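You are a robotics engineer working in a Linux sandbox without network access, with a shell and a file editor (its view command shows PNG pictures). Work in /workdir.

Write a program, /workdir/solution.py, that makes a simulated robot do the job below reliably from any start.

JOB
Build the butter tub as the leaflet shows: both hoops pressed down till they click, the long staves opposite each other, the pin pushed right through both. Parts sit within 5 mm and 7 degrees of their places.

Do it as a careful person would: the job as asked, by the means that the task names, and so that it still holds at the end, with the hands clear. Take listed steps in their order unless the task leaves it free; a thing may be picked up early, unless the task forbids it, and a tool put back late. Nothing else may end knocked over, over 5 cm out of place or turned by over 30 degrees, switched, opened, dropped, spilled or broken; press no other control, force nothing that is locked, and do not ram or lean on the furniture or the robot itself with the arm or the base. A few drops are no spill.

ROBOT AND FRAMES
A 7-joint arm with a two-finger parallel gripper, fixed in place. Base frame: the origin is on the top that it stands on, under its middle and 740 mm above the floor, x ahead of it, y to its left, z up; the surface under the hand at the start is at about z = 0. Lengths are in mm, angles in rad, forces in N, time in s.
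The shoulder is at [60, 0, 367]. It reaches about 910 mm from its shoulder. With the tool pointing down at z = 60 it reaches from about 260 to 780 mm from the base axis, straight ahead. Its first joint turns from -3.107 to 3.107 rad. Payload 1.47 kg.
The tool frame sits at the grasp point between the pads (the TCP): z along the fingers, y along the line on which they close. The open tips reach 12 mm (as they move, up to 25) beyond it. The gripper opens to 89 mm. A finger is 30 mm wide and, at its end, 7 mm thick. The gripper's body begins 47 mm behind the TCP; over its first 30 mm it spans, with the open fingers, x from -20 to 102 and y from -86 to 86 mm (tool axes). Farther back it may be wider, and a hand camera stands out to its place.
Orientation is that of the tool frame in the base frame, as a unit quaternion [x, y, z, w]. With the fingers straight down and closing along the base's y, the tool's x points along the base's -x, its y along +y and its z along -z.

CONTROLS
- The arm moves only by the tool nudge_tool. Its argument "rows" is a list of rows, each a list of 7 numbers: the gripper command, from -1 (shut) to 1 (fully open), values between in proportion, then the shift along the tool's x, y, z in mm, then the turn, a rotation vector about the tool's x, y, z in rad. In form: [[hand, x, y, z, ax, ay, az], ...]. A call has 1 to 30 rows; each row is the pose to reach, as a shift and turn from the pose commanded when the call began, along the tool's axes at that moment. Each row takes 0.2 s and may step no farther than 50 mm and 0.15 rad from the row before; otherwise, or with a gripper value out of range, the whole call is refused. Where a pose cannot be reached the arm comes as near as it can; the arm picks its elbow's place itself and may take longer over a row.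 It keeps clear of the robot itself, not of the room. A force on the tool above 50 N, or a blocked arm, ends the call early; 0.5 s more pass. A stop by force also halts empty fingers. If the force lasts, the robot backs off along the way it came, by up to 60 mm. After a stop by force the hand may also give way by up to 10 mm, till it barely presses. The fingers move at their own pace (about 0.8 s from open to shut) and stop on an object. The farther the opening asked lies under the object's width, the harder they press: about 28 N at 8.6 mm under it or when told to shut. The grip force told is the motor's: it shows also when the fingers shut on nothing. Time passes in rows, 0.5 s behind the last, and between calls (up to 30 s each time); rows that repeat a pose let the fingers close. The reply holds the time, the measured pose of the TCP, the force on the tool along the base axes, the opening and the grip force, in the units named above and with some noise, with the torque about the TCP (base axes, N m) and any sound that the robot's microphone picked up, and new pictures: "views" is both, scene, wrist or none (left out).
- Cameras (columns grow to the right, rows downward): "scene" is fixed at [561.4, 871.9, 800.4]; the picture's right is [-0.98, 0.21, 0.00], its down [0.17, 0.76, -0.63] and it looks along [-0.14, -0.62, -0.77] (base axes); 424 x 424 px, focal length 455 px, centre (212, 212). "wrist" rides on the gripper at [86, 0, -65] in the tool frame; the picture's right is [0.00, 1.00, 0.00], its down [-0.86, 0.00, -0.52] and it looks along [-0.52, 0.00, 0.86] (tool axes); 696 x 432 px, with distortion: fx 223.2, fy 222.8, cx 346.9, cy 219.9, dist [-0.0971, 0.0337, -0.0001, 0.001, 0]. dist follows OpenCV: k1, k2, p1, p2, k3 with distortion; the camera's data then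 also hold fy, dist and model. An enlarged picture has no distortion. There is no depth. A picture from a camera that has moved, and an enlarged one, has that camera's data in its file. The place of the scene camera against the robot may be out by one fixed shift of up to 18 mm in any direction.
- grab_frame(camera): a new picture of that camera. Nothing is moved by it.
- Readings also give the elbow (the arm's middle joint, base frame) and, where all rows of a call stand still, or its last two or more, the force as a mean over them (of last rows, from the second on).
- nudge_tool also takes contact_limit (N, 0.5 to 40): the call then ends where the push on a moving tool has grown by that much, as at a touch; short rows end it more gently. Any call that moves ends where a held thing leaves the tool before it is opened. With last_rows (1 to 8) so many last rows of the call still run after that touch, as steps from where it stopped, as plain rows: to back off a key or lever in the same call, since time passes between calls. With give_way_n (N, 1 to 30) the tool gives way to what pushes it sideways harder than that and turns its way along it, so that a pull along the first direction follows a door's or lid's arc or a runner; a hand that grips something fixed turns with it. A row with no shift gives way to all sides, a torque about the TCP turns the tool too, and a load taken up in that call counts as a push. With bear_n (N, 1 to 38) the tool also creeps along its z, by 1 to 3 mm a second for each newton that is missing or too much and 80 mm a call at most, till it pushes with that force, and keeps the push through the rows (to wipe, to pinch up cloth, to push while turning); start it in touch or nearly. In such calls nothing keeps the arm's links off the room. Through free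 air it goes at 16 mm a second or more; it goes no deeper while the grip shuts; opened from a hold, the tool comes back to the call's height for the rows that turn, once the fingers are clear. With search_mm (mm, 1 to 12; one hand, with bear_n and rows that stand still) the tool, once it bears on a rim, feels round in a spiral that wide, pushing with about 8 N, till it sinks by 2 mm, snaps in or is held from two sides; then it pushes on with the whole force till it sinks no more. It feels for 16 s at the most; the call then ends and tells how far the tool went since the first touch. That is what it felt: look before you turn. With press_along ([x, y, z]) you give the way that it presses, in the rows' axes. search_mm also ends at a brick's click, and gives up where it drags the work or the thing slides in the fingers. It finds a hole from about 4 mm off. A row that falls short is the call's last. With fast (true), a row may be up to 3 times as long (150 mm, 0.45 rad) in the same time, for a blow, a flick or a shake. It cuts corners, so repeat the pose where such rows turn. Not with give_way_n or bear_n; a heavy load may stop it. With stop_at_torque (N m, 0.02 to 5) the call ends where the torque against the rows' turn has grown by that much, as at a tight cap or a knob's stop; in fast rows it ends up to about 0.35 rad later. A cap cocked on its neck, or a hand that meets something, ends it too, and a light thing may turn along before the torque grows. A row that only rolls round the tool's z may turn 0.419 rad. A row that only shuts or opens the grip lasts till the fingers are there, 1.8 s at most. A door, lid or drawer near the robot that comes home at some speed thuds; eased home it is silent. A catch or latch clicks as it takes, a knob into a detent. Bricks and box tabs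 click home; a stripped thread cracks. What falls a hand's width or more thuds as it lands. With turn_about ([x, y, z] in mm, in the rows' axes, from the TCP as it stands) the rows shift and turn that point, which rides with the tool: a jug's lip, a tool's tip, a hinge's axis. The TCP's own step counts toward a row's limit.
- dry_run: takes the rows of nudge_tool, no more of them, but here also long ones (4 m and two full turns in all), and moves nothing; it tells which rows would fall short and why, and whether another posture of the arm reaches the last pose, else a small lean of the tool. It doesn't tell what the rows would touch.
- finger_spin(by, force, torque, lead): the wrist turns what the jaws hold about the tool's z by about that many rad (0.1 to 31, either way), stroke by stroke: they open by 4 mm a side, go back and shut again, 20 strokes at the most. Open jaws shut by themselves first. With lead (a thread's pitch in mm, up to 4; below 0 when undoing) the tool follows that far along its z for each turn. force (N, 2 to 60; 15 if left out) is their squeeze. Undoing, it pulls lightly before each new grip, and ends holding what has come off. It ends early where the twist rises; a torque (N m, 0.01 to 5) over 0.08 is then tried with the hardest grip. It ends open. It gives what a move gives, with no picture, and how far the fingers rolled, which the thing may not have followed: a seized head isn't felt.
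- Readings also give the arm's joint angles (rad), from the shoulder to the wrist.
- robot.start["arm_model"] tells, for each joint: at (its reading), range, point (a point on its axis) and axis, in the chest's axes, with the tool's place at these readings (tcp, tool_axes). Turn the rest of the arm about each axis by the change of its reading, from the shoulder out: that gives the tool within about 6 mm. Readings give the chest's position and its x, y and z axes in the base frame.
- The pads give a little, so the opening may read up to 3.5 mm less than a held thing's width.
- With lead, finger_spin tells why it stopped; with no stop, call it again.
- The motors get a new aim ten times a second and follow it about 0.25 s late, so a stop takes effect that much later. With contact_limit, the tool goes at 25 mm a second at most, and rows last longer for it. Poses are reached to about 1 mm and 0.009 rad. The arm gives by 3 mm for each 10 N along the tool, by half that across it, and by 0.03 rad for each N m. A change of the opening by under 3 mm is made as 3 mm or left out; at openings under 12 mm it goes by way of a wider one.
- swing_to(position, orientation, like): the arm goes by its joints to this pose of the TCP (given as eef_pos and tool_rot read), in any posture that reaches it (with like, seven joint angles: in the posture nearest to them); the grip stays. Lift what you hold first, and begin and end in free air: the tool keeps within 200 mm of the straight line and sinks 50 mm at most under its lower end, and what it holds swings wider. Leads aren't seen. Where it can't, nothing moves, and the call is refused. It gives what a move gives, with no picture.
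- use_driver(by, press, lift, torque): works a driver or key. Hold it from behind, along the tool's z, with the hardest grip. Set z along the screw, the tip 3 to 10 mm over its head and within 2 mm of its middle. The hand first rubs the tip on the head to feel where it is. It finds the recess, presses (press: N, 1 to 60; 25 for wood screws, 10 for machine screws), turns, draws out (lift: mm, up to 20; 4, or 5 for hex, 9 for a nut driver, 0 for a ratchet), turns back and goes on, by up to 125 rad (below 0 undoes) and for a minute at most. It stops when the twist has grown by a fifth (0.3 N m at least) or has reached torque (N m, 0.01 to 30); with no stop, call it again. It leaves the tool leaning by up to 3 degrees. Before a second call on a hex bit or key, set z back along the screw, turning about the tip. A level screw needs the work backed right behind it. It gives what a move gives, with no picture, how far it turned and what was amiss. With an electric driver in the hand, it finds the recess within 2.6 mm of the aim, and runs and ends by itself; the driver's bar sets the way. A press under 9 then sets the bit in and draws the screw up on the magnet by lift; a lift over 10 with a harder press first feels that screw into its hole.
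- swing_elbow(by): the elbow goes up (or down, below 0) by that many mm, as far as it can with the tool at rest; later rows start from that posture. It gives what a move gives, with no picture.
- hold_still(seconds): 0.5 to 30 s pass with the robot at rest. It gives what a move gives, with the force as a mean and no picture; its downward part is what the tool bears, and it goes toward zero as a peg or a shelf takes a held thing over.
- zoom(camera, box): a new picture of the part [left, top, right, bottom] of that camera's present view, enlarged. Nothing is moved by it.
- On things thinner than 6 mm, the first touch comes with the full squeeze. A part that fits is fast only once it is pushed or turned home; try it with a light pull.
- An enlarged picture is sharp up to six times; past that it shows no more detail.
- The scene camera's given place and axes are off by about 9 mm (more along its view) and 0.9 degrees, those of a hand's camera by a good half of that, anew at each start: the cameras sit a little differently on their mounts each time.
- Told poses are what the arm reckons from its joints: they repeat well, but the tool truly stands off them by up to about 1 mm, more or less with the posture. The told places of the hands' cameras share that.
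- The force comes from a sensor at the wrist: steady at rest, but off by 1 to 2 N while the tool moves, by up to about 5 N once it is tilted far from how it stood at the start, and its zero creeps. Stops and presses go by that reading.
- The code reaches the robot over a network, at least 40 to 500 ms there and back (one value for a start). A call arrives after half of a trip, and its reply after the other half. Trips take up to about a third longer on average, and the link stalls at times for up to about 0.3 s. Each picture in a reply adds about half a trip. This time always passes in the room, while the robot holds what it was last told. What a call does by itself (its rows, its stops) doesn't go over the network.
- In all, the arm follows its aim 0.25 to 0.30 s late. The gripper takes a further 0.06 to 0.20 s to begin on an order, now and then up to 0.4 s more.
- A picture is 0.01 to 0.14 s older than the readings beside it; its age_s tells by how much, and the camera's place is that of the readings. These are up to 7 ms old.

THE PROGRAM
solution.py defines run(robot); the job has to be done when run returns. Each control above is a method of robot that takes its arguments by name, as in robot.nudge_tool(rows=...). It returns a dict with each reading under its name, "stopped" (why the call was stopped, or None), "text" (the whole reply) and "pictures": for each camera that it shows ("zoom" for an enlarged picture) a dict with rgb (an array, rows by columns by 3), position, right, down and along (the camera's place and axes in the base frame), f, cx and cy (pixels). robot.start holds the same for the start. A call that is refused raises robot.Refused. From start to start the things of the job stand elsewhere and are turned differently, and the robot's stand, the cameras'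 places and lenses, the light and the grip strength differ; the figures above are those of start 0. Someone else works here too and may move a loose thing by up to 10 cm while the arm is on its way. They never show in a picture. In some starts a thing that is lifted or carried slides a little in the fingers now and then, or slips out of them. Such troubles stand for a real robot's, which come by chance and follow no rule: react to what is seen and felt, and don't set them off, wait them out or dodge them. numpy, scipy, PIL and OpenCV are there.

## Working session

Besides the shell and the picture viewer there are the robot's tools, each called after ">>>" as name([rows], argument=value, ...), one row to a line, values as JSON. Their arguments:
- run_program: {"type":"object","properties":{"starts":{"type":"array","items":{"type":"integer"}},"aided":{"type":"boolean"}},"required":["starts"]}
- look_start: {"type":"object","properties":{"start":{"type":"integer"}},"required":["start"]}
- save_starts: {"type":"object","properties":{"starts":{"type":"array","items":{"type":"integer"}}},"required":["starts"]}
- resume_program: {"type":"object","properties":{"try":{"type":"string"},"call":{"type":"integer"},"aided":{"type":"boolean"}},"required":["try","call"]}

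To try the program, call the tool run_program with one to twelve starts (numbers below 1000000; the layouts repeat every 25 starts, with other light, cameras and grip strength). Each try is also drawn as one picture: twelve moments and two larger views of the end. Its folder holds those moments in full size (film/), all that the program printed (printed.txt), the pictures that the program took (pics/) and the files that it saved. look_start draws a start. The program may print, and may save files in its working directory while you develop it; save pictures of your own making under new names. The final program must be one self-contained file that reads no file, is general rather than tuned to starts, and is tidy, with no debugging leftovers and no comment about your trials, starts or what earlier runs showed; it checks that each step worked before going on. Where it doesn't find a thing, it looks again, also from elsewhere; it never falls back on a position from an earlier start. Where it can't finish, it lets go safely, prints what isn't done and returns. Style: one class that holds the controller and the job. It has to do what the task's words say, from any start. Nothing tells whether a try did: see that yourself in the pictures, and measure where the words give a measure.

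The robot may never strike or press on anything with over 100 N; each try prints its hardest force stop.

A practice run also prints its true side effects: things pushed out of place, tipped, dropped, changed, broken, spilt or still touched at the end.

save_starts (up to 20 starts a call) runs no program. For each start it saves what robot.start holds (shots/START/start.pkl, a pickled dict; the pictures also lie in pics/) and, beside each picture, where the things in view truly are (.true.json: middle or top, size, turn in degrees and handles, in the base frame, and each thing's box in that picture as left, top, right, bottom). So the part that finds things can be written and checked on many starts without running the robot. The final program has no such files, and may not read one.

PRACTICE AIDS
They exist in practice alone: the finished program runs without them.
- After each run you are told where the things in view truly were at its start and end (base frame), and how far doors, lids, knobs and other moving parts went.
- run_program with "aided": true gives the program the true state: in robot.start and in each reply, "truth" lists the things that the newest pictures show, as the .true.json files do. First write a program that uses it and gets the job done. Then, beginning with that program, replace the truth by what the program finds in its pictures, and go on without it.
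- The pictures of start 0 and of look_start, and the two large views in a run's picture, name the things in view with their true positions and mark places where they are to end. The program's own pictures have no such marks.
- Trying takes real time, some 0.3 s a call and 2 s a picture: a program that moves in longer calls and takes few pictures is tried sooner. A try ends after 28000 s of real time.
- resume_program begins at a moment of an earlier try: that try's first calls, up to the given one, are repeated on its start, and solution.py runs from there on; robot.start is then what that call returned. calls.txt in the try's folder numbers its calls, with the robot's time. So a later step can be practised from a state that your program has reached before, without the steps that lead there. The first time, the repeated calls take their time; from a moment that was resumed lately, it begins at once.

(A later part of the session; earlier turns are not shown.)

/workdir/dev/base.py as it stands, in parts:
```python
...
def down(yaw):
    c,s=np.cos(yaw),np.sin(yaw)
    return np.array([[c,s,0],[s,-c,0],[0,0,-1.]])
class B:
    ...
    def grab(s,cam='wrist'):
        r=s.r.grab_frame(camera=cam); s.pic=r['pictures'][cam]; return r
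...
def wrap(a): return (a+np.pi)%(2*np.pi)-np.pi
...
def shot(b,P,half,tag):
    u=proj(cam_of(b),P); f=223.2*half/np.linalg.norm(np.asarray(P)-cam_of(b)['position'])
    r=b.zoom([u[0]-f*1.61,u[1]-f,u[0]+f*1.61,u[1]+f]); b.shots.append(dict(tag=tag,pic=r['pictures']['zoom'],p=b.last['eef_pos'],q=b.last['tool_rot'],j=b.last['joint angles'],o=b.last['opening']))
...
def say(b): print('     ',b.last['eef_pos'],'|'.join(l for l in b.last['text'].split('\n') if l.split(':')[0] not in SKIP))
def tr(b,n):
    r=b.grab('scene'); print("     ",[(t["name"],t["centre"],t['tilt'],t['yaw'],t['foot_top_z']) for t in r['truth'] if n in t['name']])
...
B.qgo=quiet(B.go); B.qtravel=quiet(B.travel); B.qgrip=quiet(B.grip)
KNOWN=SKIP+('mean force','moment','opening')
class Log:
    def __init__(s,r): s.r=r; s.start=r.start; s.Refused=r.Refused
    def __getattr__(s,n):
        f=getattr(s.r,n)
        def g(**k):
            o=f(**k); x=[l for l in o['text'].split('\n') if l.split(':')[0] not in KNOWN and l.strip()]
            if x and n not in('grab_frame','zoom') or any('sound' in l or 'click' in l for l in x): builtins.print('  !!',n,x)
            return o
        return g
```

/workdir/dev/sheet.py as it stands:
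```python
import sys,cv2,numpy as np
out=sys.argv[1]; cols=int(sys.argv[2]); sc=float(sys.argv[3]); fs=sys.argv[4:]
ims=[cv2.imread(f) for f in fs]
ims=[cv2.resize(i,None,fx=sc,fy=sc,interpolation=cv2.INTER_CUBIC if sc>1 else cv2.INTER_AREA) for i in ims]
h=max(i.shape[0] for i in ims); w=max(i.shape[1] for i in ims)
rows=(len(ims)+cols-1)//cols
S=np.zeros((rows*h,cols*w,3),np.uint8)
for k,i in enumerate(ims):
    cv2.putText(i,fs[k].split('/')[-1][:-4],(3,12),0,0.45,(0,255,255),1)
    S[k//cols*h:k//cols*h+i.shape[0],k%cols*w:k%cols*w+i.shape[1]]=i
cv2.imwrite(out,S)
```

>>> resume_program(try="011_start1", call=34, aided=true)

```text
start 1: the program ran to its end; ended at 95 s after 39 calls; force stops 0; side effects: none; picture: runs/018_start1/film.png
truly, at the start (base frame, mm): long stave middle [397.0, 580.0, 77.0], turned -86.0 degrees; short stave middle [308.0, 573.0, 58.0], turned -86.0 degrees; short stave middle [312.0, 504.0, 58.0], turned -86.0 degrees; short stave middle [317.0, 434.0, 58.0], turned -86.0 degrees; long stave middle [411.0, 370.0, 77.0], turned -86.0 degrees; short stave middle [322.0, 364.0, 58.0], turned -86.0 degrees; short stave middle [402.0, 510.0, 58.0], turned -86.0 degrees; short stave middle [407.0, 440.0, 58.0], turned -86.0 degrees; tub lid middle [168.0, 701.0, 17.0], turned -1.0 degrees; locking pin middle [405.0, -37.0, 22.0], turned -77.0 degrees; wide hoop middle [272.0, 54.0, 14.0], turned -85.0 degrees; narrow hoop middle [205.0, -139.0, 10.0], turned -61.0 degrees; stave stand middle [359.0, 472.0, 11.0], turned -86.0 degrees; tub bottom middle [270.0, 230.0, 15.0], turned -90.0 degrees
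truly, at the end (base frame, mm): long stave middle [397.0, 580.0, 77.0], turned -86.0 degrees; short stave middle [308.0, 573.0, 58.0], turned -86.0 degrees; short stave middle [312.0, 504.0, 58.0], turned -86.0 degrees; short stave middle [317.0, 434.0, 58.0], turned -86.0 degrees; long stave middle [411.0, 370.0, 77.0], turned -86.0 degrees; short stave middle [322.0, 364.0, 58.0], turned -86.0 degrees; short stave middle [402.0, 510.0, 58.0], turned -86.0 degrees; short stave middle [407.0, 440.0, 58.0], turned -86.0 degrees; tub lid middle [168.0, 701.0, 17.0], turned -1.0 degrees; locking pin middle [405.0, -37.0, 22.0], turned -77.0 degrees; wide hoop middle [260.0, 240.0, 28.0], turned -86.0 degrees; narrow hoop middle [205.0, -139.0, 10.0], turned -61.0 degrees; tub bottom middle [269.0, 231.0, 15.0], turned -90.0 degrees; pin rest middle [404.0, -33.0, 12.0], turned -77.0 degrees; stave stand middle [359.0, 472.0, 11.0], turned -86.0 degrees; tub leaflet middle [565.0, 291.0, 133.0], turned -92.0 degrees
|opening: 89.1
      [269.7, 264.2, 50.7] mean force: [-0.93, -2.46, 9.64]|moment: [0.17, 0.22, -0.02]|opening: 89.1
      [('wide hoop', [270.0, 231.0, 27.0], 1, -85.0, [12.0, 43.0])]
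      [269.5, 262.8, 44.9] mean force: [0.32, -2.3, 2.83]|moment: [0.06, 0.06, 0.03]|opening: 88.7
      [269.8, 262.9, 43.8] mean force: [0.04, -1.92, 2.12]|moment: [0.06, -0.02, 0.02]|opening: 88.7
      [269.9, 262.5, 41.7] mean force: [0.15, -3.09, 3.05]|moment: [0.04, 0.05, 0.02]|opening: 89.1
      [('wide hoop', [270.0, 231.0, 27.0], 0, -85.0, [13.0, 42.0])]
      [270.4, 262.5, 41.2] mean force: [0.58, -3.87, 5.8]|moment: [0.03, 0.03, 0.0]|opening: 89.8
      [270.9, 262.8, 41.2] mean force: [-0.48, -5.22, 12.15]|moment: [-0.09, 0.12, 0.05]|opening: 89.8
      [271.1, 262.8, 41.2] mean force: [-1.03, -5.78, 15.16]|moment: [-0.13, 0.15, 0.05]|opening: 89.8
      [271.1, 262.8, 41.1] mean force: [-0.44, -5.89, 17.33]|moment: [-0.15, 0.21, 0.05]|opening: 89.8
      [('wide hoop', [270.0, 231.0, 27.0], 0, -86.0, [13.0, 41.0])]
      [('wide hoop', [266.0, 235.0, 28.0], 2, -86.0, [11.0, 46.0])]
      [271.0, 196.8, 55.4] mean force: [0.8, -1.77, 4.86]|moment: [-0.03, -0.22, -0.06]|opening: 89.1
      [272.2, 197.1, 54.5] mean force: [1.96, -3.3, 7.67]|moment: [-0.08, -0.35, -0.11]|opening: 89.8
      [273.1, 197.8, 53.1] mean force: [3.04, -3.58, 8.94]|moment: [-0.06, -0.43, -0.1]|opening: 90.1
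      [273.6, 199.1, 52.2] mean force: [3.19, -4.84, 13.03]|moment: [-0.13, -0.56, -0.15]|opening: 90.1
      [('wide hoop', [265.0, 236.0, 30.0], 0, -86.0, [16.0, 44.0])]
      [274.4, 199.9, 51.4] mean force: [4.06, -6.38, 16.22]|moment: [-0.13, -0.69, -0.19]|opening: 90.1
      [275.0, 201.4, 50.4] mean force: [4.5, -6.98, 18.78]|moment: [-0.21, -0.79, -0.18]|opening: 89.8
      [275.9, 201.5, 49.9] mean force: [5.44, -7.68, 20.89]|moment: [-0.24, -0.85, -0.2]|opening: 89.1
      [('wide hoop', [264.0, 239.0, 30.0], 0, -86.0, [16.0, 44.0])]
      [277.1, 204.2, 48.1] mean force: [6.76, -7.4, 23.02]|moment: [-0.22, -0.85, -0.15]|opening: 88.4
      [277.8, 204.6, 47.7] mean force: [8.04, -8.95, 25.49]|moment: [-0.25, -0.89, -0.19]|opening: 88.4
      [278.2, 204.6, 47.5] mean force: [8.57, -8.9, 26.1]|moment: [-0.24, -0.92, -0.2]|opening: 88.4
      [278.9, 204.6, 46.9] mean force: [9.88, -11.34, 28.41]|moment: [-0.27, -0.98, -0.24]|opening: 88.1
      [('wide hoop', [261.0, 242.0, 30.0], 0, -86.0, [16.0, 44.0])]
      [('wide hoop', [260.0, 240.0, 28.0], 4, -86.0, [7.0, 50.0])]
```

```bash
cd /workdir && cat > solution.py <<'E'
import sys; sys.path.insert(0,'/workdir/dev')
from base import *
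def run(robot):
    b=B(Log(robot)); c=np.array([270,230,0.])
    b.qgrip(-1)
    for a in range(0,136,15):
        A=np.radians(a); e=np.array([np.cos(A),np.sin(A),0]); R=down(A-np.pi/2)
        b.qgo(c+e*70+[0,0,75],R); b.qgo(c+e*70+[0,0,67]); o=[]
        for z in (65,64,63,62,61,60,59,58):
            b.qgo(c+e*70+[0,0,z],hold=2); o.append('%.1f:%.1f'%(b.last['eef_pos'][2],b.last['mean force'][2]))
        print(a,*o); tr(b,'wide')
        b.qgo(c+e*70+[0,0,75]); tr(b,'wide')
E
```

```text
(no output)
```

>>> resume_program(try="011_start1", call=34, aided=true)

```text
start 1: the program ran to its end; ended at 212 s after 131 calls; force stops 0; side effects: none; picture: runs/019_start1/film.png
truly, at the start (base frame, mm): long stave middle [397.0, 580.0, 77.0], turned -86.0 degrees; short stave middle [308.0, 573.0, 58.0], turned -86.0 degrees; short stave middle [312.0, 504.0, 58.0], turned -86.0 degrees; short stave middle [317.0, 434.0, 58.0], turned -86.0 degrees; long stave middle [411.0, 370.0, 77.0], turned -86.0 degrees; short stave middle [322.0, 364.0, 58.0], turned -86.0 degrees; short stave middle [402.0, 510.0, 58.0], turned -86.0 degrees; short stave middle [407.0, 440.0, 58.0], turned -86.0 degrees; tub lid middle [168.0, 701.0, 17.0], turned -1.0 degrees; locking pin middle [405.0, -37.0, 22.0], turned -77.0 degrees; wide hoop middle [272.0, 54.0, 14.0], turned -85.0 degrees; narrow hoop middle [205.0, -139.0, 10.0], turned -61.0 degrees; stave stand middle [359.0, 472.0, 11.0], turned -86.0 degrees; tub bottom middle [270.0, 230.0, 15.0], turned -90.0 degrees
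truly, at the end (base frame, mm): long stave middle [397.0, 580.0, 77.0], turned -86.0 degrees; short stave middle [308.0, 573.0, 58.0], turned -86.0 degrees; short stave middle [312.0, 504.0, 58.0], turned -86.0 degrees; short stave middle [317.0, 434.0, 58.0], turned -86.0 degrees; long stave middle [411.0, 370.0, 77.0], turned -86.0 degrees; short stave middle [322.0, 364.0, 58.0], turned -86.0 degrees; short stave middle [402.0, 510.0, 58.0], turned -86.0 degrees; short stave middle [407.0, 440.0, 58.0], turned -86.0 degrees; tub lid middle [168.0, 701.0, 17.0], turned -1.0 degrees; locking pin middle [405.0, -37.0, 22.0], turned -77.0 degrees; wide hoop middle [271.0, 230.0, 27.0], turned -84.0 degrees; narrow hoop middle [205.0, -139.0, 10.0], turned -61.0 degrees; tub bottom middle [271.0, 231.0, 15.0], turned -90.0 degrees; stave stand middle [359.0, 472.0, 11.0], turned -86.0 degrees; tub leaflet middle [565.0, 291.0, 133.0], turned -92.0 degrees; pin rest middle [404.0, -33.0, 12.0], turned -77.0 degrees
0 65.1:1.4 65.0:3.0 64.6:4.9 64.0:6.2 64.0:8.0 64.0:10.8 64.0:13.5 63.6:16.1
      [('wide hoop', [271.0, 230.0, 29.0], 2, -84.0, [12.0, 46.0])]
      [('wide hoop', [270.0, 230.0, 27.0], 0, -84.0, [13.0, 41.0])]
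15 65.1:1.1 64.8:2.5 64.7:4.6 64.0:5.2 63.9:7.4 63.9:9.9 63.9:12.7 63.8:14.3
      [('wide hoop', [272.0, 231.0, 31.0], 4, -84.0, [11.0, 51.0])]
      [('wide hoop', [271.0, 230.0, 27.0], 0, -84.0, [13.0, 41.0])]
30 65.1:0.5 64.6:2.3 64.2:4.2 64.1:5.1 64.0:7.4 64.0:10.2 63.9:12.7 63.9:15.6
      [('wide hoop', [272.0, 231.0, 31.0], 4, -84.0, [10.0, 51.0])]
      [('wide hoop', [271.0, 231.0, 27.0], 0, -84.0, [13.0, 41.0])]
45 65.2:0.6 64.8:1.9 64.1:3.5 64.1:5.4 64.0:8.0 64.0:10.6 64.0:13.3 64.0:16.0
      [('wide hoop', [271.0, 231.0, 29.0], 3, -84.0, [11.0, 48.0])]
      [('wide hoop', [270.0, 230.0, 27.0], 0, -84.0, [13.0, 41.0])]
60 65.3:0.8 64.5:2.1 64.2:2.5 64.0:6.1 63.8:9.0 63.8:10.9 63.8:13.6 63.8:16.3
      [('wide hoop', [271.0, 231.0, 30.0], 3, -84.0, [10.0, 49.0])]
      [('wide hoop', [270.0, 230.0, 27.0], 0, -84.0, [13.0, 41.0])]
75 65.0:0.7 64.7:2.3 64.2:3.9 64.1:5.3 64.0:8.0 63.9:10.7 63.9:13.6 63.9:16.3
      [('wide hoop', [271.0, 231.0, 31.0], 4, -83.0, [10.0, 51.0])]
      [('wide hoop', [271.0, 230.0, 27.0], 0, -83.0, [13.0, 41.0])]
90 65.2:0.5 65.0:2.7 64.5:4.8 64.1:5.5 64.0:7.6 64.0:11.0 64.0:14.1 63.9:16.4
      [('wide hoop', [271.0, 232.0, 31.0], 4, -84.0, [11.0, 51.0])]
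      [('wide hoop', [271.0, 231.0, 27.0], 0, -84.0, [13.0, 41.0])]
105 65.7:0.0 65.3:1.9 64.8:4.8 64.2:6.1 64.1:8.3 64.0:11.6 64.0:14.4 64.0:17.5
      [('wide hoop', [271.0, 231.0, 28.0], 2, -84.0, [12.0, 44.0])]
      [('wide hoop', [271.0, 231.0, 27.0], 0, -84.0, [13.0, 41.0])]
120 65.3:0.8 65.0:2.8 64.4:4.0 64.2:5.6 64.2:8.4 64.1:11.8 64.1:15.3 63.9:19.1
      [('wide hoop', [271.0, 231.0, 30.0], 3, -85.0, [11.0, 49.0])]
      [('wide hoop', [271.0, 231.0, 27.0], 0, -84.0, [13.0, 41.0])]
135 65.6:0.7 65.1:2.6 64.7:2.9 64.3:7.5 64.2:11.4 64.2:14.2 64.2:17.9 63.9:21.7
      [('wide hoop', [271.0, 231.0, 29.0], 2, -85.0, [11.0, 47.0])]
      [('wide hoop', [271.0, 230.0, 27.0], 0, -84.0, [13.0, 41.0])]
```

```bash
cd /workdir && cat > solution.py <<'E'
import sys; sys.path.insert(0,'/workdir/dev')
from base import *
def run(robot):
    b=B(Log(robot)); c=np.array([270,230,0.])
    a=np.radians(-77); R=down(a); e=np.array([np.cos(a),np.sin(a),0]); p=np.array([405,-37,0.])-11.5*e
    b.qgo(c+[70,0,130]); b.qgrip(-.4)
    b.qtravel(p+[0,0,130],R); b.qgo(p+[0,0,60]); b.qgo(p+[0,0,40],step=10); say(b); b.qgrip(-1); say(b)
    b.qgo(p+[0,0,130]); tr(b,'pin'); b.grab()
    b.qtravel(c+[0,0,130],R); b.qgo(c+[0,0,68]); tr(b,'pin'); b.grab()
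    for z in range(66,50,-1):
        b.qgo(c+[0,0,z],hold=2); say(b)
        if b.last['wrist_force'][2]>35: break
    tr(b,'wide'); b.qgo(c+[0,0,100]);tr(b,'wide')
E
```

```text
(no output)
```

>>> resume_program(try="011_start1", call=34, aided=true)

```text
start 1: the program ran to its end; ended at 91 s after 32 calls; force stops 0; side effects: bt pin is still touched; picture: runs/020_start1/film.png
truly, at the start (base frame, mm): long stave middle [397.0, 580.0, 77.0], turned -86.0 degrees; short stave middle [308.0, 573.0, 58.0], turned -86.0 degrees; short stave middle [312.0, 504.0, 58.0], turned -86.0 degrees; short stave middle [317.0, 434.0, 58.0], turned -86.0 degrees; long stave middle [411.0, 370.0, 77.0], turned -86.0 degrees; short stave middle [322.0, 364.0, 58.0], turned -86.0 degrees; short stave middle [402.0, 510.0, 58.0], turned -86.0 degrees; short stave middle [407.0, 440.0, 58.0], turned -86.0 degrees; tub lid middle [168.0, 701.0, 17.0], turned -1.0 degrees; locking pin middle [405.0, -37.0, 22.0], turned -77.0 degrees; wide hoop middle [272.0, 54.0, 14.0], turned -85.0 degrees; narrow hoop middle [205.0, -139.0, 10.0], turned -61.0 degrees; stave stand middle [359.0, 472.0, 11.0], turned -86.0 degrees; tub bottom middle [270.0, 230.0, 15.0], turned -90.0 degrees
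truly, at the end (base frame, mm): long stave middle [397.0, 580.0, 77.0], turned -86.0 degrees; short stave middle [308.0, 573.0, 58.0], turned -86.0 degrees; short stave middle [312.0, 504.0, 58.0], turned -86.0 degrees; short stave middle [317.0, 434.0, 58.0], turned -86.0 degrees; long stave middle [411.0, 370.0, 77.0], turned -86.0 degrees; short stave middle [322.0, 364.0, 58.0], turned -86.0 degrees; short stave middle [402.0, 510.0, 58.0], turned -86.0 degrees; short stave middle [407.0, 440.0, 58.0], turned -86.0 degrees; tub lid middle [168.0, 701.0, 17.0], turned -1.0 degrees; locking pin middle [272.0, 218.0, 84.0], turned -77.0 degrees; wide hoop middle [270.0, 231.0, 26.0], turned -85.0 degrees; narrow hoop middle [205.0, -139.0, 10.0], turned -61.0 degrees; tub bottom middle [270.0, 231.0, 15.0], turned -90.0 degrees; stave stand middle [359.0, 472.0, 11.0], turned -86.0 degrees; tub leaflet middle [565.0, 291.0, 133.0], turned -92.0 degrees
      [402.0, -26.1, 39.9] moment: [0.05, -0.01, 0.01]|opening: 26.5
      [401.9, -26.0, 39.9] mean force: [0.12, -0.31, 0.14]|moment: [0.05, -0.02, 0.01]|opening: 7.1
      [('locking pin', [404.0, -37.0, 112.0], 1, -77.0, [103.0, 121.0]), ('pin rest', [403.0, -34.0, 12.0], 0, -78.0, [0.0, 24.0])]
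      [('locking pin', [273.0, 218.0, 50.0], 1, -77.0, [40.0, 59.0]), ('pin rest', [403.0, -34.0, 12.0], 0, -78.0, [0.0, 24.0])]
      [270.5, 230.2, 66.5] mean force: [0.01, -0.12, 0.17]|moment: [0.05, 0.01, 0.01]|opening: 7.1
      [270.4, 230.1, 65.3] mean force: [0.18, -0.27, -0.03]|moment: [0.06, 0.02, 0.01]|opening: 7.1
      [270.4, 230.0, 64.0] mean force: [0.13, -0.16, -0.08]|moment: [0.03, 0.03, 0.01]|opening: 7.1
      [270.7, 230.4, 63.1] mean force: [0.27, 0.0, 0.63]|moment: [0.05, 0.05, 0.0]|opening: 7.1
      [270.7, 230.4, 62.9] mean force: [-0.12, -0.58, 3.06]|moment: [0.11, 0.06, 0.01]|opening: 7.1
      [270.8, 230.5, 62.8] mean force: [-0.74, -1.32, 6.4]|moment: [0.06, 0.08, 0.01]|opening: 7.1
      [271.0, 230.7, 62.7] mean force: [-1.35, -2.01, 9.4]|moment: [0.07, 0.08, 0.01]|opening: 7.1
      [271.1, 230.8, 62.7] mean force: [-0.84, -2.17, 11.28]|moment: [0.03, 0.07, 0.01]|opening: 7.1
      [271.0, 230.8, 62.9] mean force: [-1.26, -2.66, 14.14]|moment: [0.03, 0.08, 0.01]|opening: 7.1
      [271.2, 231.1, 62.9] mean force: [-1.84, -3.31, 17.13]|moment: [0.01, 0.07, 0.01]|opening: 7.1
      [271.3, 231.3, 62.9] mean force: [-1.63, -2.98, 16.96]|moment: [0.0, 0.07, 0.01]|opening: 7.1
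      [271.8, 231.7, 62.6] mean force: [-2.47, -3.03, 19.55]|moment: [0.0, 0.08, -0.01]|opening: 7.1
      [271.7, 231.7, 60.6] mean force: [-1.12, -2.61, 17.01]|moment: [0.02, 0.05, 0.01]|opening: 7.1|heard: snap
      [272.0, 231.9, 60.4] mean force: [-2.78, -1.92, 21.13]|moment: [0.01, 0.09, -0.01]|opening: 7.1
      [272.2, 232.0, 60.4] mean force: [-2.41, -1.86, 21.31]|moment: [0.02, 0.09, -0.01]|opening: 7.1
      [272.4, 232.3, 59.3] mean force: [-2.88, -1.88, 21.62]|moment: [0.03, 0.07, 0.01]|opening: 7.1
      [('wide hoop', [270.0, 231.0, 26.0], 0, -85.0, [12.0, 40.0])]
      [('wide hoop', [270.0, 231.0, 26.0], 0, -85.0, [12.0, 40.0])]
```

```bash
cd /workdir
sed -i 's/^class Log:/_P=print\nclass Log:/; s/builtins.print(.  !!.,n,x)/_P("  !!",n,x)/' dev/base.py; cat > solution.py <<'E'
import sys; sys.path.insert(0,'/workdir/dev')
from base import *
def run(robot):
    b=B(Log(robot)); c=np.array([270,230,0.])
    b.qgrip(-1)
    for a in (5,185,95,275):
        A=np.radians(a); e=np.array([np.cos(A),np.sin(A),0]); R=down(A%np.pi-np.pi/2)
        b.qgo(c+e*66+[0,0,75],R); b.qgo(c+e*66+[0,0,67])
        for z in (60,55,51): b.qgo(c+e*66+[0,0,z],hold=6); say(b)
        tr(b,'wide')
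        b.qgo(c+e*66+[0,0,75]); tr(b,'wide')
    b.qgrip(1); R=down(np.radians(-85)); e=-R[:,0]
    p=c+e*39+[0,1,0]
    b.qgo(p+[0,0,70],R); b.qgo(p+[0,0,57])
    for z in (50,46,42,40,38,37,36):
        b.qgo(p+[0,0,z]-e*.4*(50-z),hold=2); say(b)
        if np.linalg.norm(b.last['wrist_force'])>44: break
    tr(b,'wide'); b.qgo(p+[0,0,70],R);tr(b,'wide')
E
```

```text
(no output)
```

>>> resume_program(try="011_start1", call=34, aided=true)

```text
start 1: the program ran to its end; ended at 116 s after 46 calls; force stops 1, the hardest at 50 N; side effects: none; picture: runs/021_start1/film.png
truly, at the start (base frame, mm): long stave middle [397.0, 580.0, 77.0], turned -86.0 degrees; short stave middle [308.0, 573.0, 58.0], turned -86.0 degrees; short stave middle [312.0, 504.0, 58.0], turned -86.0 degrees; short stave middle [317.0, 434.0, 58.0], turned -86.0 degrees; long stave middle [411.0, 370.0, 77.0], turned -86.0 degrees; short stave middle [322.0, 364.0, 58.0], turned -86.0 degrees; short stave middle [402.0, 510.0, 58.0], turned -86.0 degrees; short stave middle [407.0, 440.0, 58.0], turned -86.0 degrees; tub lid middle [168.0, 701.0, 17.0], turned -1.0 degrees; locking pin middle [405.0, -37.0, 22.0], turned -77.0 degrees; wide hoop middle [272.0, 54.0, 14.0], turned -85.0 degrees; narrow hoop middle [205.0, -139.0, 10.0], turned -61.0 degrees; stave stand middle [359.0, 472.0, 11.0], turned -86.0 degrees; tub bottom middle [270.0, 230.0, 15.0], turned -90.0 degrees
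truly, at the end (base frame, mm): long stave middle [397.0, 580.0, 77.0], turned -86.0 degrees; short stave middle [308.0, 573.0, 58.0], turned -86.0 degrees; short stave middle [312.0, 504.0, 58.0], turned -86.0 degrees; short stave middle [317.0, 434.0, 58.0], turned -86.0 degrees; long stave middle [411.0, 370.0, 77.0], turned -86.0 degrees; short stave middle [322.0, 364.0, 58.0], turned -86.0 degrees; short stave middle [402.0, 510.0, 58.0], turned -86.0 degrees; short stave middle [407.0, 440.0, 58.0], turned -86.0 degrees; tub lid middle [168.0, 701.0, 17.0], turned -1.0 degrees; wide hoop middle [271.0, 230.0, 27.0], turned -85.0 degrees; narrow hoop middle [205.0, -139.0, 10.0], turned -61.0 degrees; tub bottom middle [271.0, 231.0, 15.0], turned -90.0 degrees; stave stand middle [359.0, 472.0, 11.0], turned -86.0 degrees; tub leaflet middle [565.0, 291.0, 133.0], turned -92.0 degrees
 mean force: [-6.06, -3.79, 37.3]|moment: [-0.21, 0.2, 0.0]|opening: 0.0
  !! nudge_tool ['stops so far: 1, the hardest at 50 N', 'stopped in row 3: the force on the tool passed its limit at 50 N (the readings are from after the stop); the commanded pose is now the measured one']
      [277.2, 165.2, 64.6] mean force: [-8.84, -4.62, 48.63]|moment: [0.03, 0.02, 0.02]|opening: 0.0|stops so far: 1, the hardest at 50 N|stopped in row 3: the force on the tool passed its limit at 50 N (the readings are from after the stop); the commanded pose is now the measured one
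      [('wide hoop', [271.0, 231.0, 27.0], 1, -85.0, [12.0, 43.0])]
  !! nudge_tool ['stops so far: 1, the hardest at 50 N']
      [('wide hoop', [271.0, 231.0, 27.0], 0, -85.0, [13.0, 41.0])]
  !! nudge_tool ['stops so far: 1, the hardest at 50 N']
  !! nudge_tool ['stops so far: 1, the hardest at 50 N']
  !! nudge_tool ['stops so far: 1, the hardest at 50 N']
  !! nudge_tool ['stops so far: 1, the hardest at 50 N']
      [266.4, 269.8, 51.9] mean force: [-1.46, -1.53, 7.06]|moment: [0.11, 0.03, -0.02]|opening: 89.1|stops so far: 1, the hardest at 50 N
  !! nudge_tool ['stops so far: 1, the hardest at 50 N']
      [266.9, 269.8, 51.5] mean force: [-3.78, -2.51, 17.62]|moment: [0.24, 0.19, -0.04]|opening: 89.1|stops so far: 1, the hardest at 50 N
  !! nudge_tool ['stops so far: 1, the hardest at 50 N']
      [267.2, 269.9, 51.3] mean force: [-5.64, -2.31, 25.41]|moment: [0.34, 0.35, -0.08]|opening: 89.8|stops so far: 1, the hardest at 50 N
  !! nudge_tool ['stops so far: 1, the hardest at 50 N']
      [267.4, 269.8, 51.2] mean force: [-6.43, -1.87, 30.04]|moment: [0.43, 0.45, -0.12]|opening: 89.8|stops so far: 1, the hardest at 50 N
  !! nudge_tool ['stops so far: 1, the hardest at 50 N']
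      [267.9, 269.8, 51.0] mean force: [-7.59, -2.94, 35.41]|moment: [0.48, 0.57, -0.11]|opening: 89.8|stops so far: 1, the hardest at 50 N
  !! nudge_tool ['stops so far: 1, the hardest at 50 N']
      [268.0, 269.8, 50.9] mean force: [-7.5, -3.11, 37.89]|moment: [0.49, 0.61, -0.12]|opening: 89.8|stops so far: 1, the hardest at 50 N
  !! nudge_tool ['stops so far: 1, the hardest at 50 N']
      [268.1, 269.8, 50.8] mean force: [-8.28, -1.42, 37.61]|moment: [0.5, 0.66, -0.16]|opening: 89.8|stops so far: 1, the hardest at 50 N
      [('wide hoop', [272.0, 231.0, 27.0], 1, -85.0, [12.0, 42.0])]
  !! nudge_tool ['stops so far: 1, the hardest at 50 N']
      [('wide hoop', [271.0, 230.0, 27.0], 0, -85.0, [13.0, 41.0])]
```

```bash
cd /workdir && tail -3 runs/020_start1/calls.txt; sed -i "s/^KNOWN=SKIP+(/KNOWN=SKIP+('stops so far',/" dev/base.py; cat > solution.py <<'E'
import sys; sys.path.insert(0,'/workdir/dev')
from base import *
def u(a): return np.array([np.cos(a),np.sin(a),0])
Z=np.array([0,0,1.])
def run(robot):
    b=B(Log(robot)); b.g=-1; c=np.array([270.3,230.8,0.])
    a=np.radians(-77); R=down(a); p=np.array([405,-37,0.])-11.5*u(a)
    b.qgo(c+130*Z); b.qtravel(p+130*Z,R); b.qgo(p+50*Z); b.qgo(p+39*Z,step=5); say(b); b.qgrip(-.4); b.qgo(p+260*Z)
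    n=np.radians(184)
    S=[((411,370),146,-90),((397,580),146,90),((322,364),108,-45),((407,440),108,0),((317,434),108,45),((402,510),108,-135),((312,504),108,135),((308,573),108,180)]
    for xy,top,th in S:
        th=np.radians(th); p=np.array([*xy,0.])-.5*u(n); zg=top-11 if top>120 else top+5
        phi=np.arctan2(p[1],p[0]-60); q=c+59.2*u(th); ph2=np.arctan2(q[1],q[0]-60)
        k=min((1,-1),key=lambda k:max(abs(wrap(phi-n-k*np.pi/2)),abs(wrap(ph2-th-k*np.pi/2))))
        R=down(n+k*np.pi/2); R2=down(th+k*np.pi/2); H=zg+152
        b.qtravel(p+220*Z,R); b.qgo(p+(zg+30)*Z); b.qgo(p+zg*Z,step=15); b.qgrip(-1); say(b)
        b.qgo(p+(zg+30)*Z,step=15); b.qgo(p+H*Z); b.qtravel(q+H*Z,R2)
        b.qgo(q+(zg+152-40)*Z if top<120 else q+(zg+60)*Z)
        b.qgo(q+(zg+9)*Z,step=5,contact_limit=5); say(b); b.qgrip(-.5); b.qgo(q+220*Z)
    tr(b,'stave')
    b.grab(); b.grab('scene')
E
```

```text
64 88.8 s grab_frame
65 90.4 s nudge_tool
66 90.7 s grab_frame
```

>>> resume_program(try="020_start1", call=66, aided=true)

```text
start 1: the program ran to its end; ended at 300 s after 99 calls; force stops 0; side effects: none; picture: runs/022_start1/film.png
truly, at the start (base frame, mm): long stave middle [397.0, 580.0, 77.0], turned -86.0 degrees; short stave middle [308.0, 573.0, 58.0], turned -86.0 degrees; short stave middle [312.0, 504.0, 58.0], turned -86.0 degrees; short stave middle [317.0, 434.0, 58.0], turned -86.0 degrees; long stave middle [411.0, 370.0, 77.0], turned -86.0 degrees; short stave middle [322.0, 364.0, 58.0], turned -86.0 degrees; short stave middle [402.0, 510.0, 58.0], turned -86.0 degrees; short stave middle [407.0, 440.0, 58.0], turned -86.0 degrees; tub lid middle [168.0, 701.0, 17.0], turned -1.0 degrees; locking pin middle [405.0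, -37.0, 22.0], turned -77.0 degrees; wide hoop middle [272.0, 54.0, 14.0], turned -85.0 degrees; narrow hoop middle [205.0, -139.0, 10.0], turned -61.0 degrees; stave stand middle [359.0, 472.0, 11.0], turned -86.0 degrees; tub bottom middle [270.0, 230.0, 15.0], turned -90.0 degrees
truly, at the end (base frame, mm): long stave middle [272.0, 290.0, 85.0], turned 179.0 degrees; short stave middle [211.0, 231.0, 66.0], turned -91.0 degrees; short stave middle [228.0, 273.0, 66.0], turned -136.0 degrees; short stave middle [313.0, 272.0, 66.0], turned 134.0 degrees; long stave middle [270.0, 171.0, 85.0], turned -1.0 degrees; short stave middle [312.0, 188.0, 66.0], turned 44.0 degrees; short stave middle [228.0, 188.0, 66.0], turned -45.0 degrees; short stave middle [330.0, 229.0, 66.0], turned 89.0 degrees; tub lid middle [168.0, 701.0, 17.0], turned -1.0 degrees; locking pin middle [405.0, -37.0, 22.0], turned -77.0 degrees; wide hoop middle [270.0, 230.0, 26.0], turned -85.0 degrees; narrow hoop middle [205.0, -139.0, 10.0], turned -61.0 degrees; tub bottom middle [270.0, 230.0, 15.0], turned -90.0 degrees; stave stand middle [359.0, 472.0, 11.0], turned -86.0 degrees; tub leaflet middle [565.0, 291.0, 133.0], turned -92.0 degrees; pin rest middle [403.0, -34.0, 12.0], turned -78.0 degrees
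      [403.3, -25.9, 39.4] moment: [0.1, -0.04, 0.02]|opening: 7.1
      [412.5, 369.2, 135.6] mean force: [0.18, -0.45, 0.09]|moment: [0.07, -0.01, 0.0]|opening: 10.5
      [271.1, 171.5, 144.4] moment: [0.03, 0.04, 0.01]|opening: 10.5
      [398.4, 579.4, 136.1] mean force: [0.03, -0.44, 0.29]|moment: [0.07, 0.04, 0.01]|opening: 10.5
      [270.9, 290.0, 144.8] moment: [0.1, 0.0, 0.01]|opening: 10.5
      [322.9, 363.8, 113.0] mean force: [0.09, -0.17, 0.29]|moment: [0.03, -0.01, 0.02]|opening: 9.9
      [312.9, 188.6, 121.6] moment: [0.04, 0.01, 0.02]|opening: 9.9
      [408.6, 439.1, 114.1] mean force: [0.04, -0.31, 0.21]|moment: [0.04, 0.03, 0.02]|opening: 9.9
      [329.9, 230.8, 122.3] moment: [0.07, 0.05, 0.02]|opening: 9.9
      [318.1, 433.6, 113.5] mean force: [0.14, -0.23, 0.15]|moment: [0.05, -0.02, 0.01]|opening: 9.9
      [312.7, 272.9, 122.2] moment: [0.03, 0.0, 0.0]|opening: 9.9
      [403.1, 510.1, 113.1] mean force: [0.11, -0.39, 0.27]|moment: [0.06, 0.0, 0.0]|opening: 9.5
      [228.9, 188.9, 122.6] moment: [0.05, 0.02, 0.02]|opening: 9.5
      [313.0, 503.8, 113.9] mean force: [-0.06, -0.07, 0.08]|moment: [0.02, -0.04, 0.02]|opening: 9.9
      [229.2, 272.6, 122.8] moment: [0.07, -0.01, 0.01]|opening: 9.5
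      [309.0, 573.0, 113.8] mean force: [0.01, -0.28, 0.36]|moment: [0.01, -0.03, 0.02]|opening: 9.9
      [211.5, 230.6, 123.0] moment: [0.02, 0.04, 0.01]|opening: 9.9
      [('long stave', [272.0, 290.0, 85.0], 0, 179.0, [16.0, 154.0]), ('short stave', [211.0, 231.0, 66.0], 0, -91.0, [16.0, 116.0]), ('short stave', [228.0, 273.0, 66.0], 0, -136.0, [16.0, 116.0]), ('short stave', [313.0, 272.0, 66.0], 0, 134.0, [16.0, 116.0]), ('long stave', [270.0, 171.0, 85.0], 0, -1.0, [16.0, 154.0]), ('short stave', [312.0, 188.0, 66.0], 0, 44.0, [16.0, 116.0]), ('short stave', [228.0, 188.0, 66.0], 0, -45.0, [16.0, 116.0]), ('short stave', [330.0, 229.0, 66.0], 0, 89.0, [16.0, 116.0]), ('stave stand', [359.0, 472.0, 11.0], 0, -86.0, [0.0, 22.0])]
```

```bash
cd /workdir && tail -1 runs/022_start1/calls.txt; cat >> dev/base.py <<'E'
def u(a): return np.array([np.cos(a),np.sin(a),0])
Z=np.array([0,0,1.])
E
cat > solution.py <<'E'
import sys; sys.path.insert(0,'/workdir/dev')
from base import *
def run(robot):
    b=B(Log(robot)); b.g=-.5; c=np.array([270.3,230.5,0.])
    h=np.array([205,-139,0.]); R=down(-np.pi/2-.6); p=h+66.2*u(-.6)
    b.qtravel(p+220*Z,R); b.qgo(p+60*Z); b.qgo(p+34*Z,step=10); b.qgrip(-1); say(b)
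    b.qgo(p+215*Z); tr(b,'narrow'); R=down(-np.pi/2); q=c+66.2*u(0)
    b.qtravel(q+215*Z,R); tr(b,'narrow'); b.qgo(q+192*Z); b.grab()
    b.qgo(q+141*Z,step=3,contact_limit=4); say(b); tr(b,'narrow'); b.grab()
    b.qgrip(-.6); b.qgo(q+200*Z); tr(b,'narrow')
    R2=down(np.pi)@Ro.from_rotvec([0,-.9,0]).as_matrix()
    R2=down(0.3)@Ro.from_rotvec([0,-.9,0]).as_matrix()
    b.qgrip(1)
    b.qtravel(c+[0,-140,210],down(-np.pi/2))
    R2=down(-np.pi/2)@Ro.from_rotvec([0,-.8,0]).as_matrix()
    b.qgo(c+[0,-140,170],R2); b.qgo(c+[0,-140,140],R2); b.grab(); shot(b,c+[0,-66,110],25,'a');shot(b,c+[47,-47,110],25,'a');shot(b,c+[0,0,90],80,'a')
    b.qgo(c+[0,-140,210],down(-np.pi/2))
E
```

```text
165 299.4 s grab_frame
```

>>> resume_program(try="022_start1", call=165, aided=true)

```text
start 1: the program ran to its end; ended at 341 s after 26 calls; force stops 0; side effects: none; picture: runs/023_start1/film.png
truly, at the start (base frame, mm): long stave middle [397.0, 580.0, 77.0], turned -86.0 degrees; short stave middle [308.0, 573.0, 58.0], turned -86.0 degrees; short stave middle [312.0, 504.0, 58.0], turned -86.0 degrees; short stave middle [317.0, 434.0, 58.0], turned -86.0 degrees; long stave middle [411.0, 370.0, 77.0], turned -86.0 degrees; short stave middle [322.0, 364.0, 58.0], turned -86.0 degrees; short stave middle [402.0, 510.0, 58.0], turned -86.0 degrees; short stave middle [407.0, 440.0, 58.0], turned -86.0 degrees; tub lid middle [168.0, 701.0, 17.0], turned -1.0 degrees; locking pin middle [405.0, -37.0, 22.0], turned -77.0 degrees; wide hoop middle [272.0, 54.0, 14.0], turned -85.0 degrees; narrow hoop middle [205.0, -139.0, 10.0], turned -61.0 degrees; stave stand middle [359.0, 472.0, 11.0], turned -86.0 degrees; tub bottom middle [270.0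, 230.0, 15.0], turned -90.0 degrees
truly, at the end (base frame, mm): long stave middle [271.0, 290.0, 85.0], turned 180.0 degrees; short stave middle [211.0, 231.0, 66.0], turned -92.0 degrees; short stave middle [229.0, 273.0, 66.0], turned -135.0 degrees; short stave middle [313.0, 272.0, 66.0], turned 134.0 degrees; long stave middle [270.0, 171.0, 85.0], turned -1.0 degrees; short stave middle [312.0, 188.0, 66.0], turned 44.0 degrees; short stave middle [228.0, 188.0, 66.0], turned -45.0 degrees; short stave middle [330.0, 229.0, 66.0], turned 89.0 degrees; tub lid middle [168.0, 701.0, 17.0], turned -1.0 degrees; locking pin middle [405.0, -37.0, 22.0], turned -77.0 degrees; wide hoop middle [270.0, 230.0, 26.0], turned -85.0 degrees; narrow hoop middle [270.0, 230.0, 105.0], turned -26.0 degrees; tub bottom middle [270.0, 230.0, 15.0], turned -90.0 degrees; pin rest middle [403.0, -34.0, 12.0], turned -78.0 degrees; tub leaflet middle [565.0, 291.0, 133.0], turned -92.0 degrees; stave stand middle [359.0, 472.0, 11.0], turned -86.0 degrees
      [258.3, -176.6, 34.8] mean force: [0.2, -0.36, 0.5]|moment: [0.11, -0.02, 0.0]|opening: 6.1
      [('narrow hoop', [204.0, -139.0, 189.0], 1, -61.0, [178.0, 200.0])]
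      [('narrow hoop', [271.0, 230.0, 189.0], 1, -26.0, [179.0, 200.0])]
      [337.6, 229.9, 141.2] moment: [0.05, -0.01, 0.01]|opening: 6.1
      [('narrow hoop', [271.0, 230.0, 115.0], 1, -27.0, [104.0, 126.0])]
      [('narrow hoop', [270.0, 230.0, 105.0], 0, -26.0, [95.0, 114.0])]
```

```bash
cd /workdir && tail -1 runs/023_start1/calls.txt; python3 dev/sheet.py dev/a.png 2 1.2 $(ls runs/023_start1/pics/*zoom.png | tail -3) $(ls runs/023_start1/pics/*wrist.png | tail -3)
```

```text
191 341.3 s nudge_tool
```

View /workdir/dev/a.png

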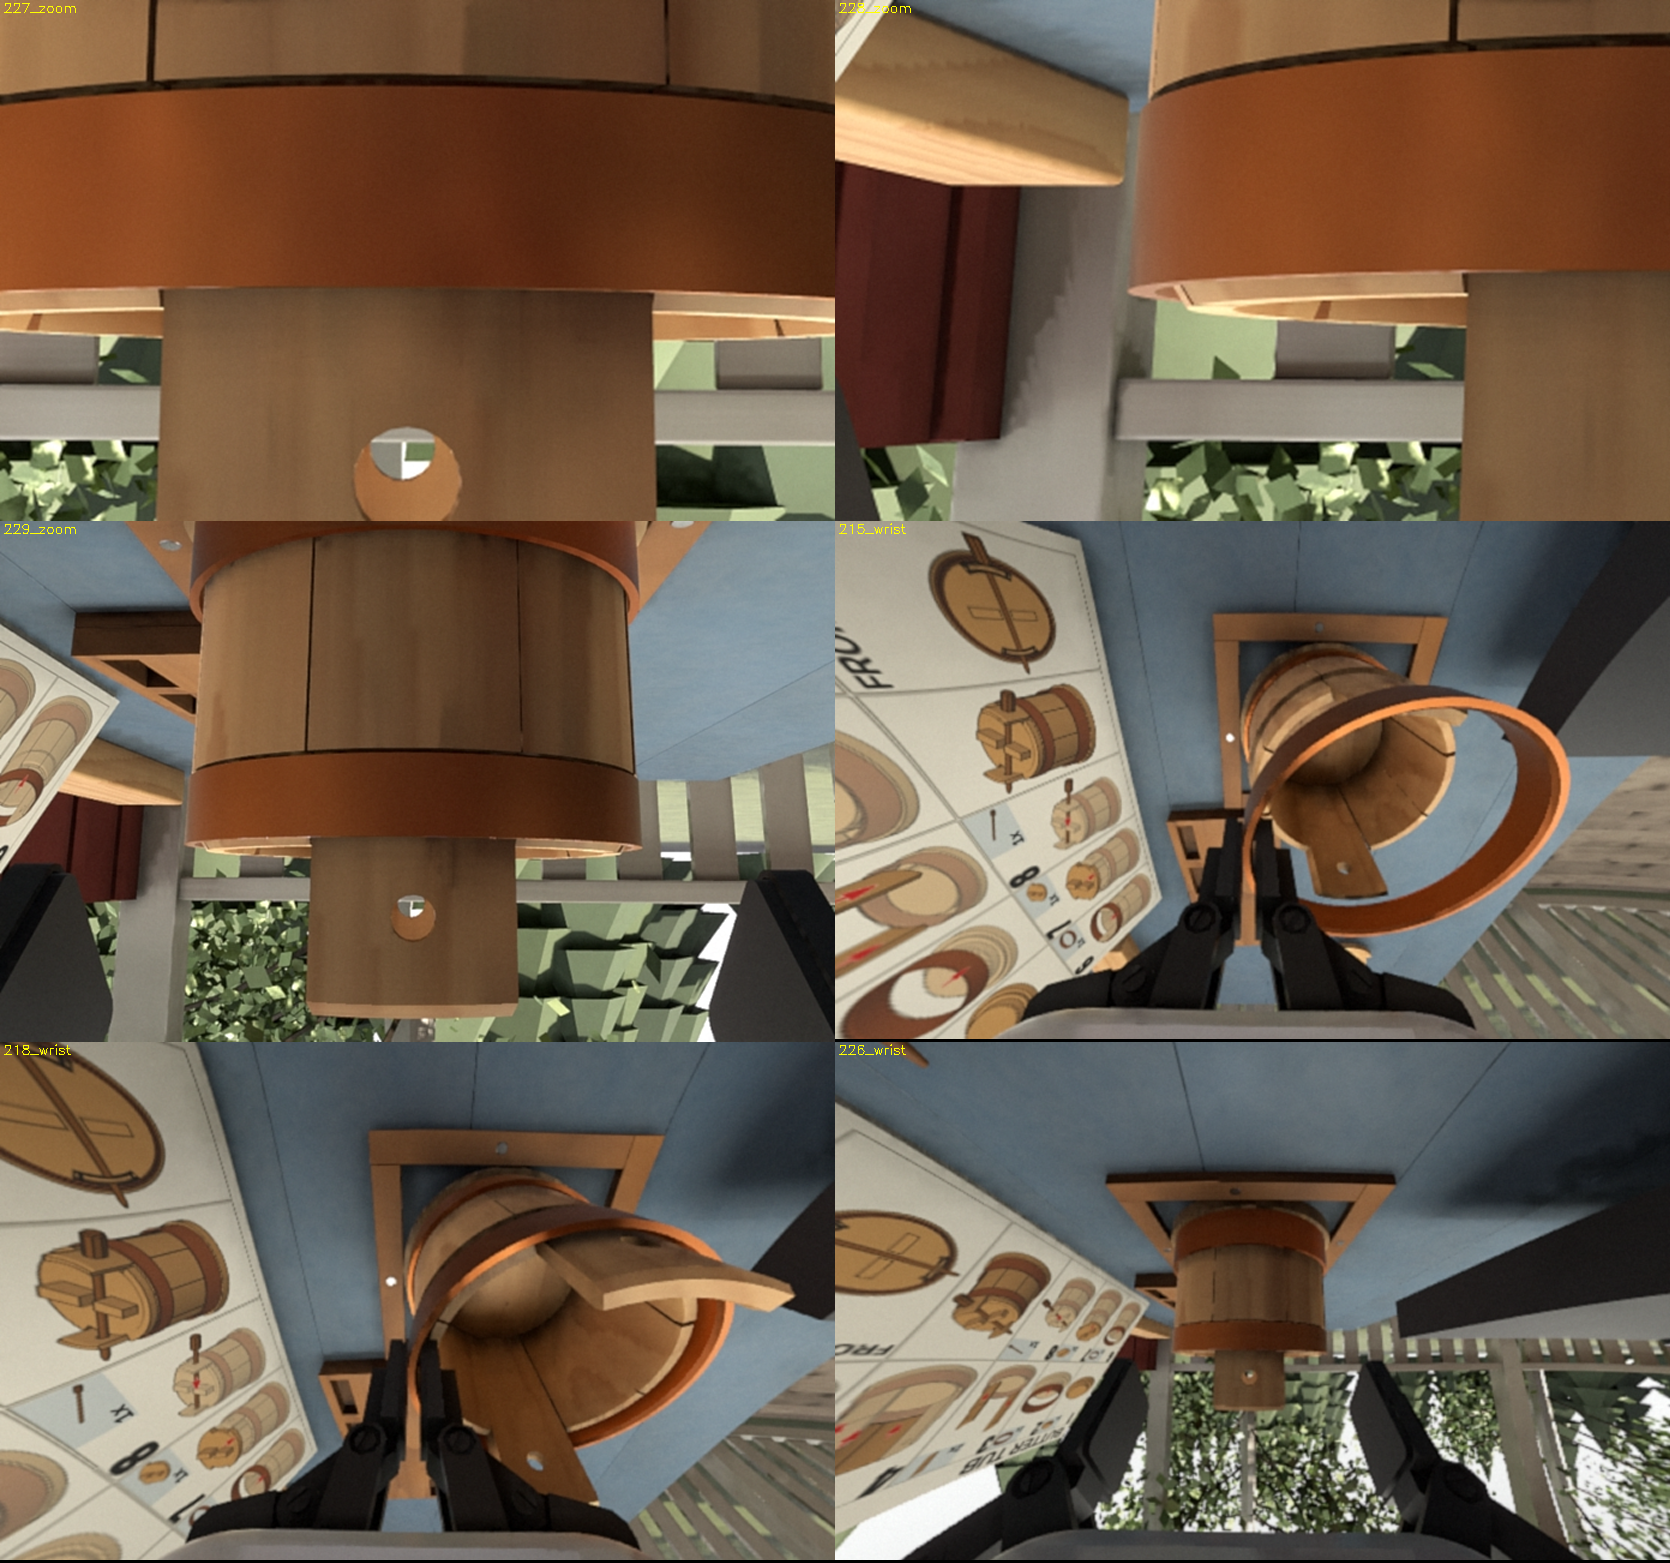

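```bash
cd /workdir && cat > solution.py <<'E'
import sys; sys.path.insert(0,'/workdir/dev')
from base import *
def run(robot):
    b=B(Log(robot)); c=np.array([270.3,230.3,0.])
    b.qgrip(-1)
    for a in (-26,19,154):
        A=np.radians(a); R=down((A+np.pi/2)%np.pi-np.pi); p=c+71.5*u(A)
        b.qtravel(p+210*Z,R); b.qgo(p+141*Z); o=[]
        for z in (139,138,137,136,135,134,132,130,128,126):
            b.qgo(p+z*Z-u(A)*max(0,136-z)*.1,hold=2); o.append('%.1f:%.1f'%(b.last['eef_pos'][2],b.last['mean force'][2]))
        print(a,*o); say(b); tr(b,'narrow')
        b.qgo(p+210*Z); tr(b,'narrow')
E
```

```text
(no output)
```

>>> resume_program(try="023_start1", call=191, aided=true)

```text
start 1: the program ran to its end; ended at 405 s after 46 calls; force stops 0; side effects: none; picture: runs/024_start1/film.png
truly, at the start (base frame, mm): long stave middle [397.0, 580.0, 77.0], turned -86.0 degrees; short stave middle [308.0, 573.0, 58.0], turned -86.0 degrees; short stave middle [312.0, 504.0, 58.0], turned -86.0 degrees; short stave middle [317.0, 434.0, 58.0], turned -86.0 degrees; long stave middle [411.0, 370.0, 77.0], turned -86.0 degrees; short stave middle [322.0, 364.0, 58.0], turned -86.0 degrees; short stave middle [402.0, 510.0, 58.0], turned -86.0 degrees; short stave middle [407.0, 440.0, 58.0], turned -86.0 degrees; tub lid middle [168.0, 701.0, 17.0], turned -1.0 degrees; locking pin middle [405.0, -37.0, 22.0], turned -77.0 degrees; wide hoop middle [272.0, 54.0, 14.0], turned -85.0 degrees; narrow hoop middle [205.0, -139.0, 10.0], turned -61.0 degrees; stave stand middle [359.0, 472.0, 11.0], turned -86.0 degrees; tub bottom middle [270.0, 230.0, 15.0], turned -90.0 degrees
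truly, at the end (base frame, mm): long stave middle [271.0, 290.0, 85.0], turned 179.0 degrees; short stave middle [211.0, 232.0, 66.0], turned -91.0 degrees; short stave middle [230.0, 273.0, 66.0], turned -135.0 degrees; short stave middle [312.0, 272.0, 66.0], turned 134.0 degrees; long stave middle [271.0, 172.0, 85.0], turned -1.0 degrees; short stave middle [312.0, 189.0, 66.0], turned 45.0 degrees; short stave middle [229.0, 189.0, 66.0], turned -46.0 degrees; short stave middle [329.0, 230.0, 66.0], turned 90.0 degrees; tub lid middle [168.0, 701.0, 17.0], turned -1.0 degrees; locking pin middle [405.0, -37.0, 22.0], turned -77.0 degrees; wide hoop middle [271.0, 231.0, 26.0], turned -85.0 degrees; narrow hoop middle [271.0, 231.0, 105.0], turned -25.0 degrees; tub bottom middle [271.0, 231.0, 15.0], turned -90.0 degrees; stave stand middle [359.0, 472.0, 11.0], turned -86.0 degrees; tub leaflet middle [565.0, 291.0, 133.0], turned -92.0 degrees; pin rest middle [403.0, -34.0, 12.0], turned -78.0 degrees
-26 138.7:1.1 138.5:2.9 138.0:4.3 137.7:4.3 137.0:6.4 137.0:7.3 137.0:12.1 137.0:16.8 136.7:21.4 136.7:26.4
      [337.7, 199.4, 136.7] mean force: [-1.83, -6.36, 26.35]|moment: [-0.09, 0.14, 0.11]|opening: 0.0
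      [('narrow hoop', [274.0, 232.0, 106.0], 2, -26.0, [93.0, 118.0])]
      [('narrow hoop', [271.0, 231.0, 105.0], 0, -27.0, [95.0, 114.0])]
19 138.6:0.9 138.1:1.9 137.3:1.5 137.0:5.0 137.0:5.2 136.9:7.1 136.9:10.8 136.5:14.6 136.4:18.8 136.6:22.7
      [342.3, 255.5, 136.6] mean force: [0.13, -2.52, 22.7]|moment: [-0.12, 0.07, 0.07]|opening: 0.0
      [('narrow hoop', [275.0, 233.0, 107.0], 4, -27.0, [91.0, 123.0])]
      [('narrow hoop', [269.0, 229.0, 105.0], 0, -26.0, [95.0, 114.0])]
154 138.9:0.6 138.9:0.5 138.5:3.3 138.3:5.3 137.3:6.0 137.3:8.6 137.2:15.1 137.1:21.7 137.1:27.1 137.0:33.7
      [207.2, 263.7, 137.0] mean force: [-8.08, -7.39, 33.68]|moment: [-0.27, 0.1, -0.29]|opening: 0.0
      [('narrow hoop', [271.0, 231.0, 105.0], 2, -26.0, [93.0, 117.0])]
      [('narrow hoop', [271.0, 231.0, 105.0], 0, -25.0, [95.0, 114.0])]
```

```bash
cd /workdir && sed -n 40,50p runs/020_start1/calls.txt; cat > solution.py <<'E'
import sys; sys.path.insert(0,'/workdir/dev')
from base import *
def run(robot):
    b=B(Log(robot)); c=np.array([270,230,0.])
    a=np.radians(-77); R=down(a); e=u(a); p=np.array([405,-37,0.])-11.5*e
    b.qgo(c+[70,0,130]); b.qgrip(-.4)
    b.qtravel(p+[0,0,130],R); b.qgo(p+[0,0,60]); b.qgo(p+[0,0,38],step=10); b.qgrip(-1)
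    b.qgo(p+[0,0,130]); R=down(np.radians(5)); e=u(np.radians(95))
    b.qtravel(c+[0,0,130],R)
    for off in (35,27,20,14,9,4):
        q=c+e*off; b.qgo(q+Z*66); o=[]
        z=61
        while z>45:
            b.qgo(q+Z*z,hold=2); o.append('%.1f:%.1f/%.2f'%(b.last['eef_pos'][2],b.last['mean force'][2],b.last['moment'][0])); z-=1.5
            if b.last['mean force'][2]>20.5 or 'snap' in b.last['text']: break
        print(off,*o); s='snap' in b.last['text']; tr(b,'wide'); b.qgo(q+Z*66)
        if s: break
E
```

```text
40 58.8 s nudge_tool
41 60.3 s nudge_tool
42 60.5 s grab_frame
43 61.0 s grab_frame
44 63.4 s nudge_tool
45 64.8 s nudge_tool
46 65.1 s grab_frame
47 65.5 s grab_frame
48 67.1 s nudge_tool
49 68.5 s nudge_tool
50 70.0 s nudge_tool
```

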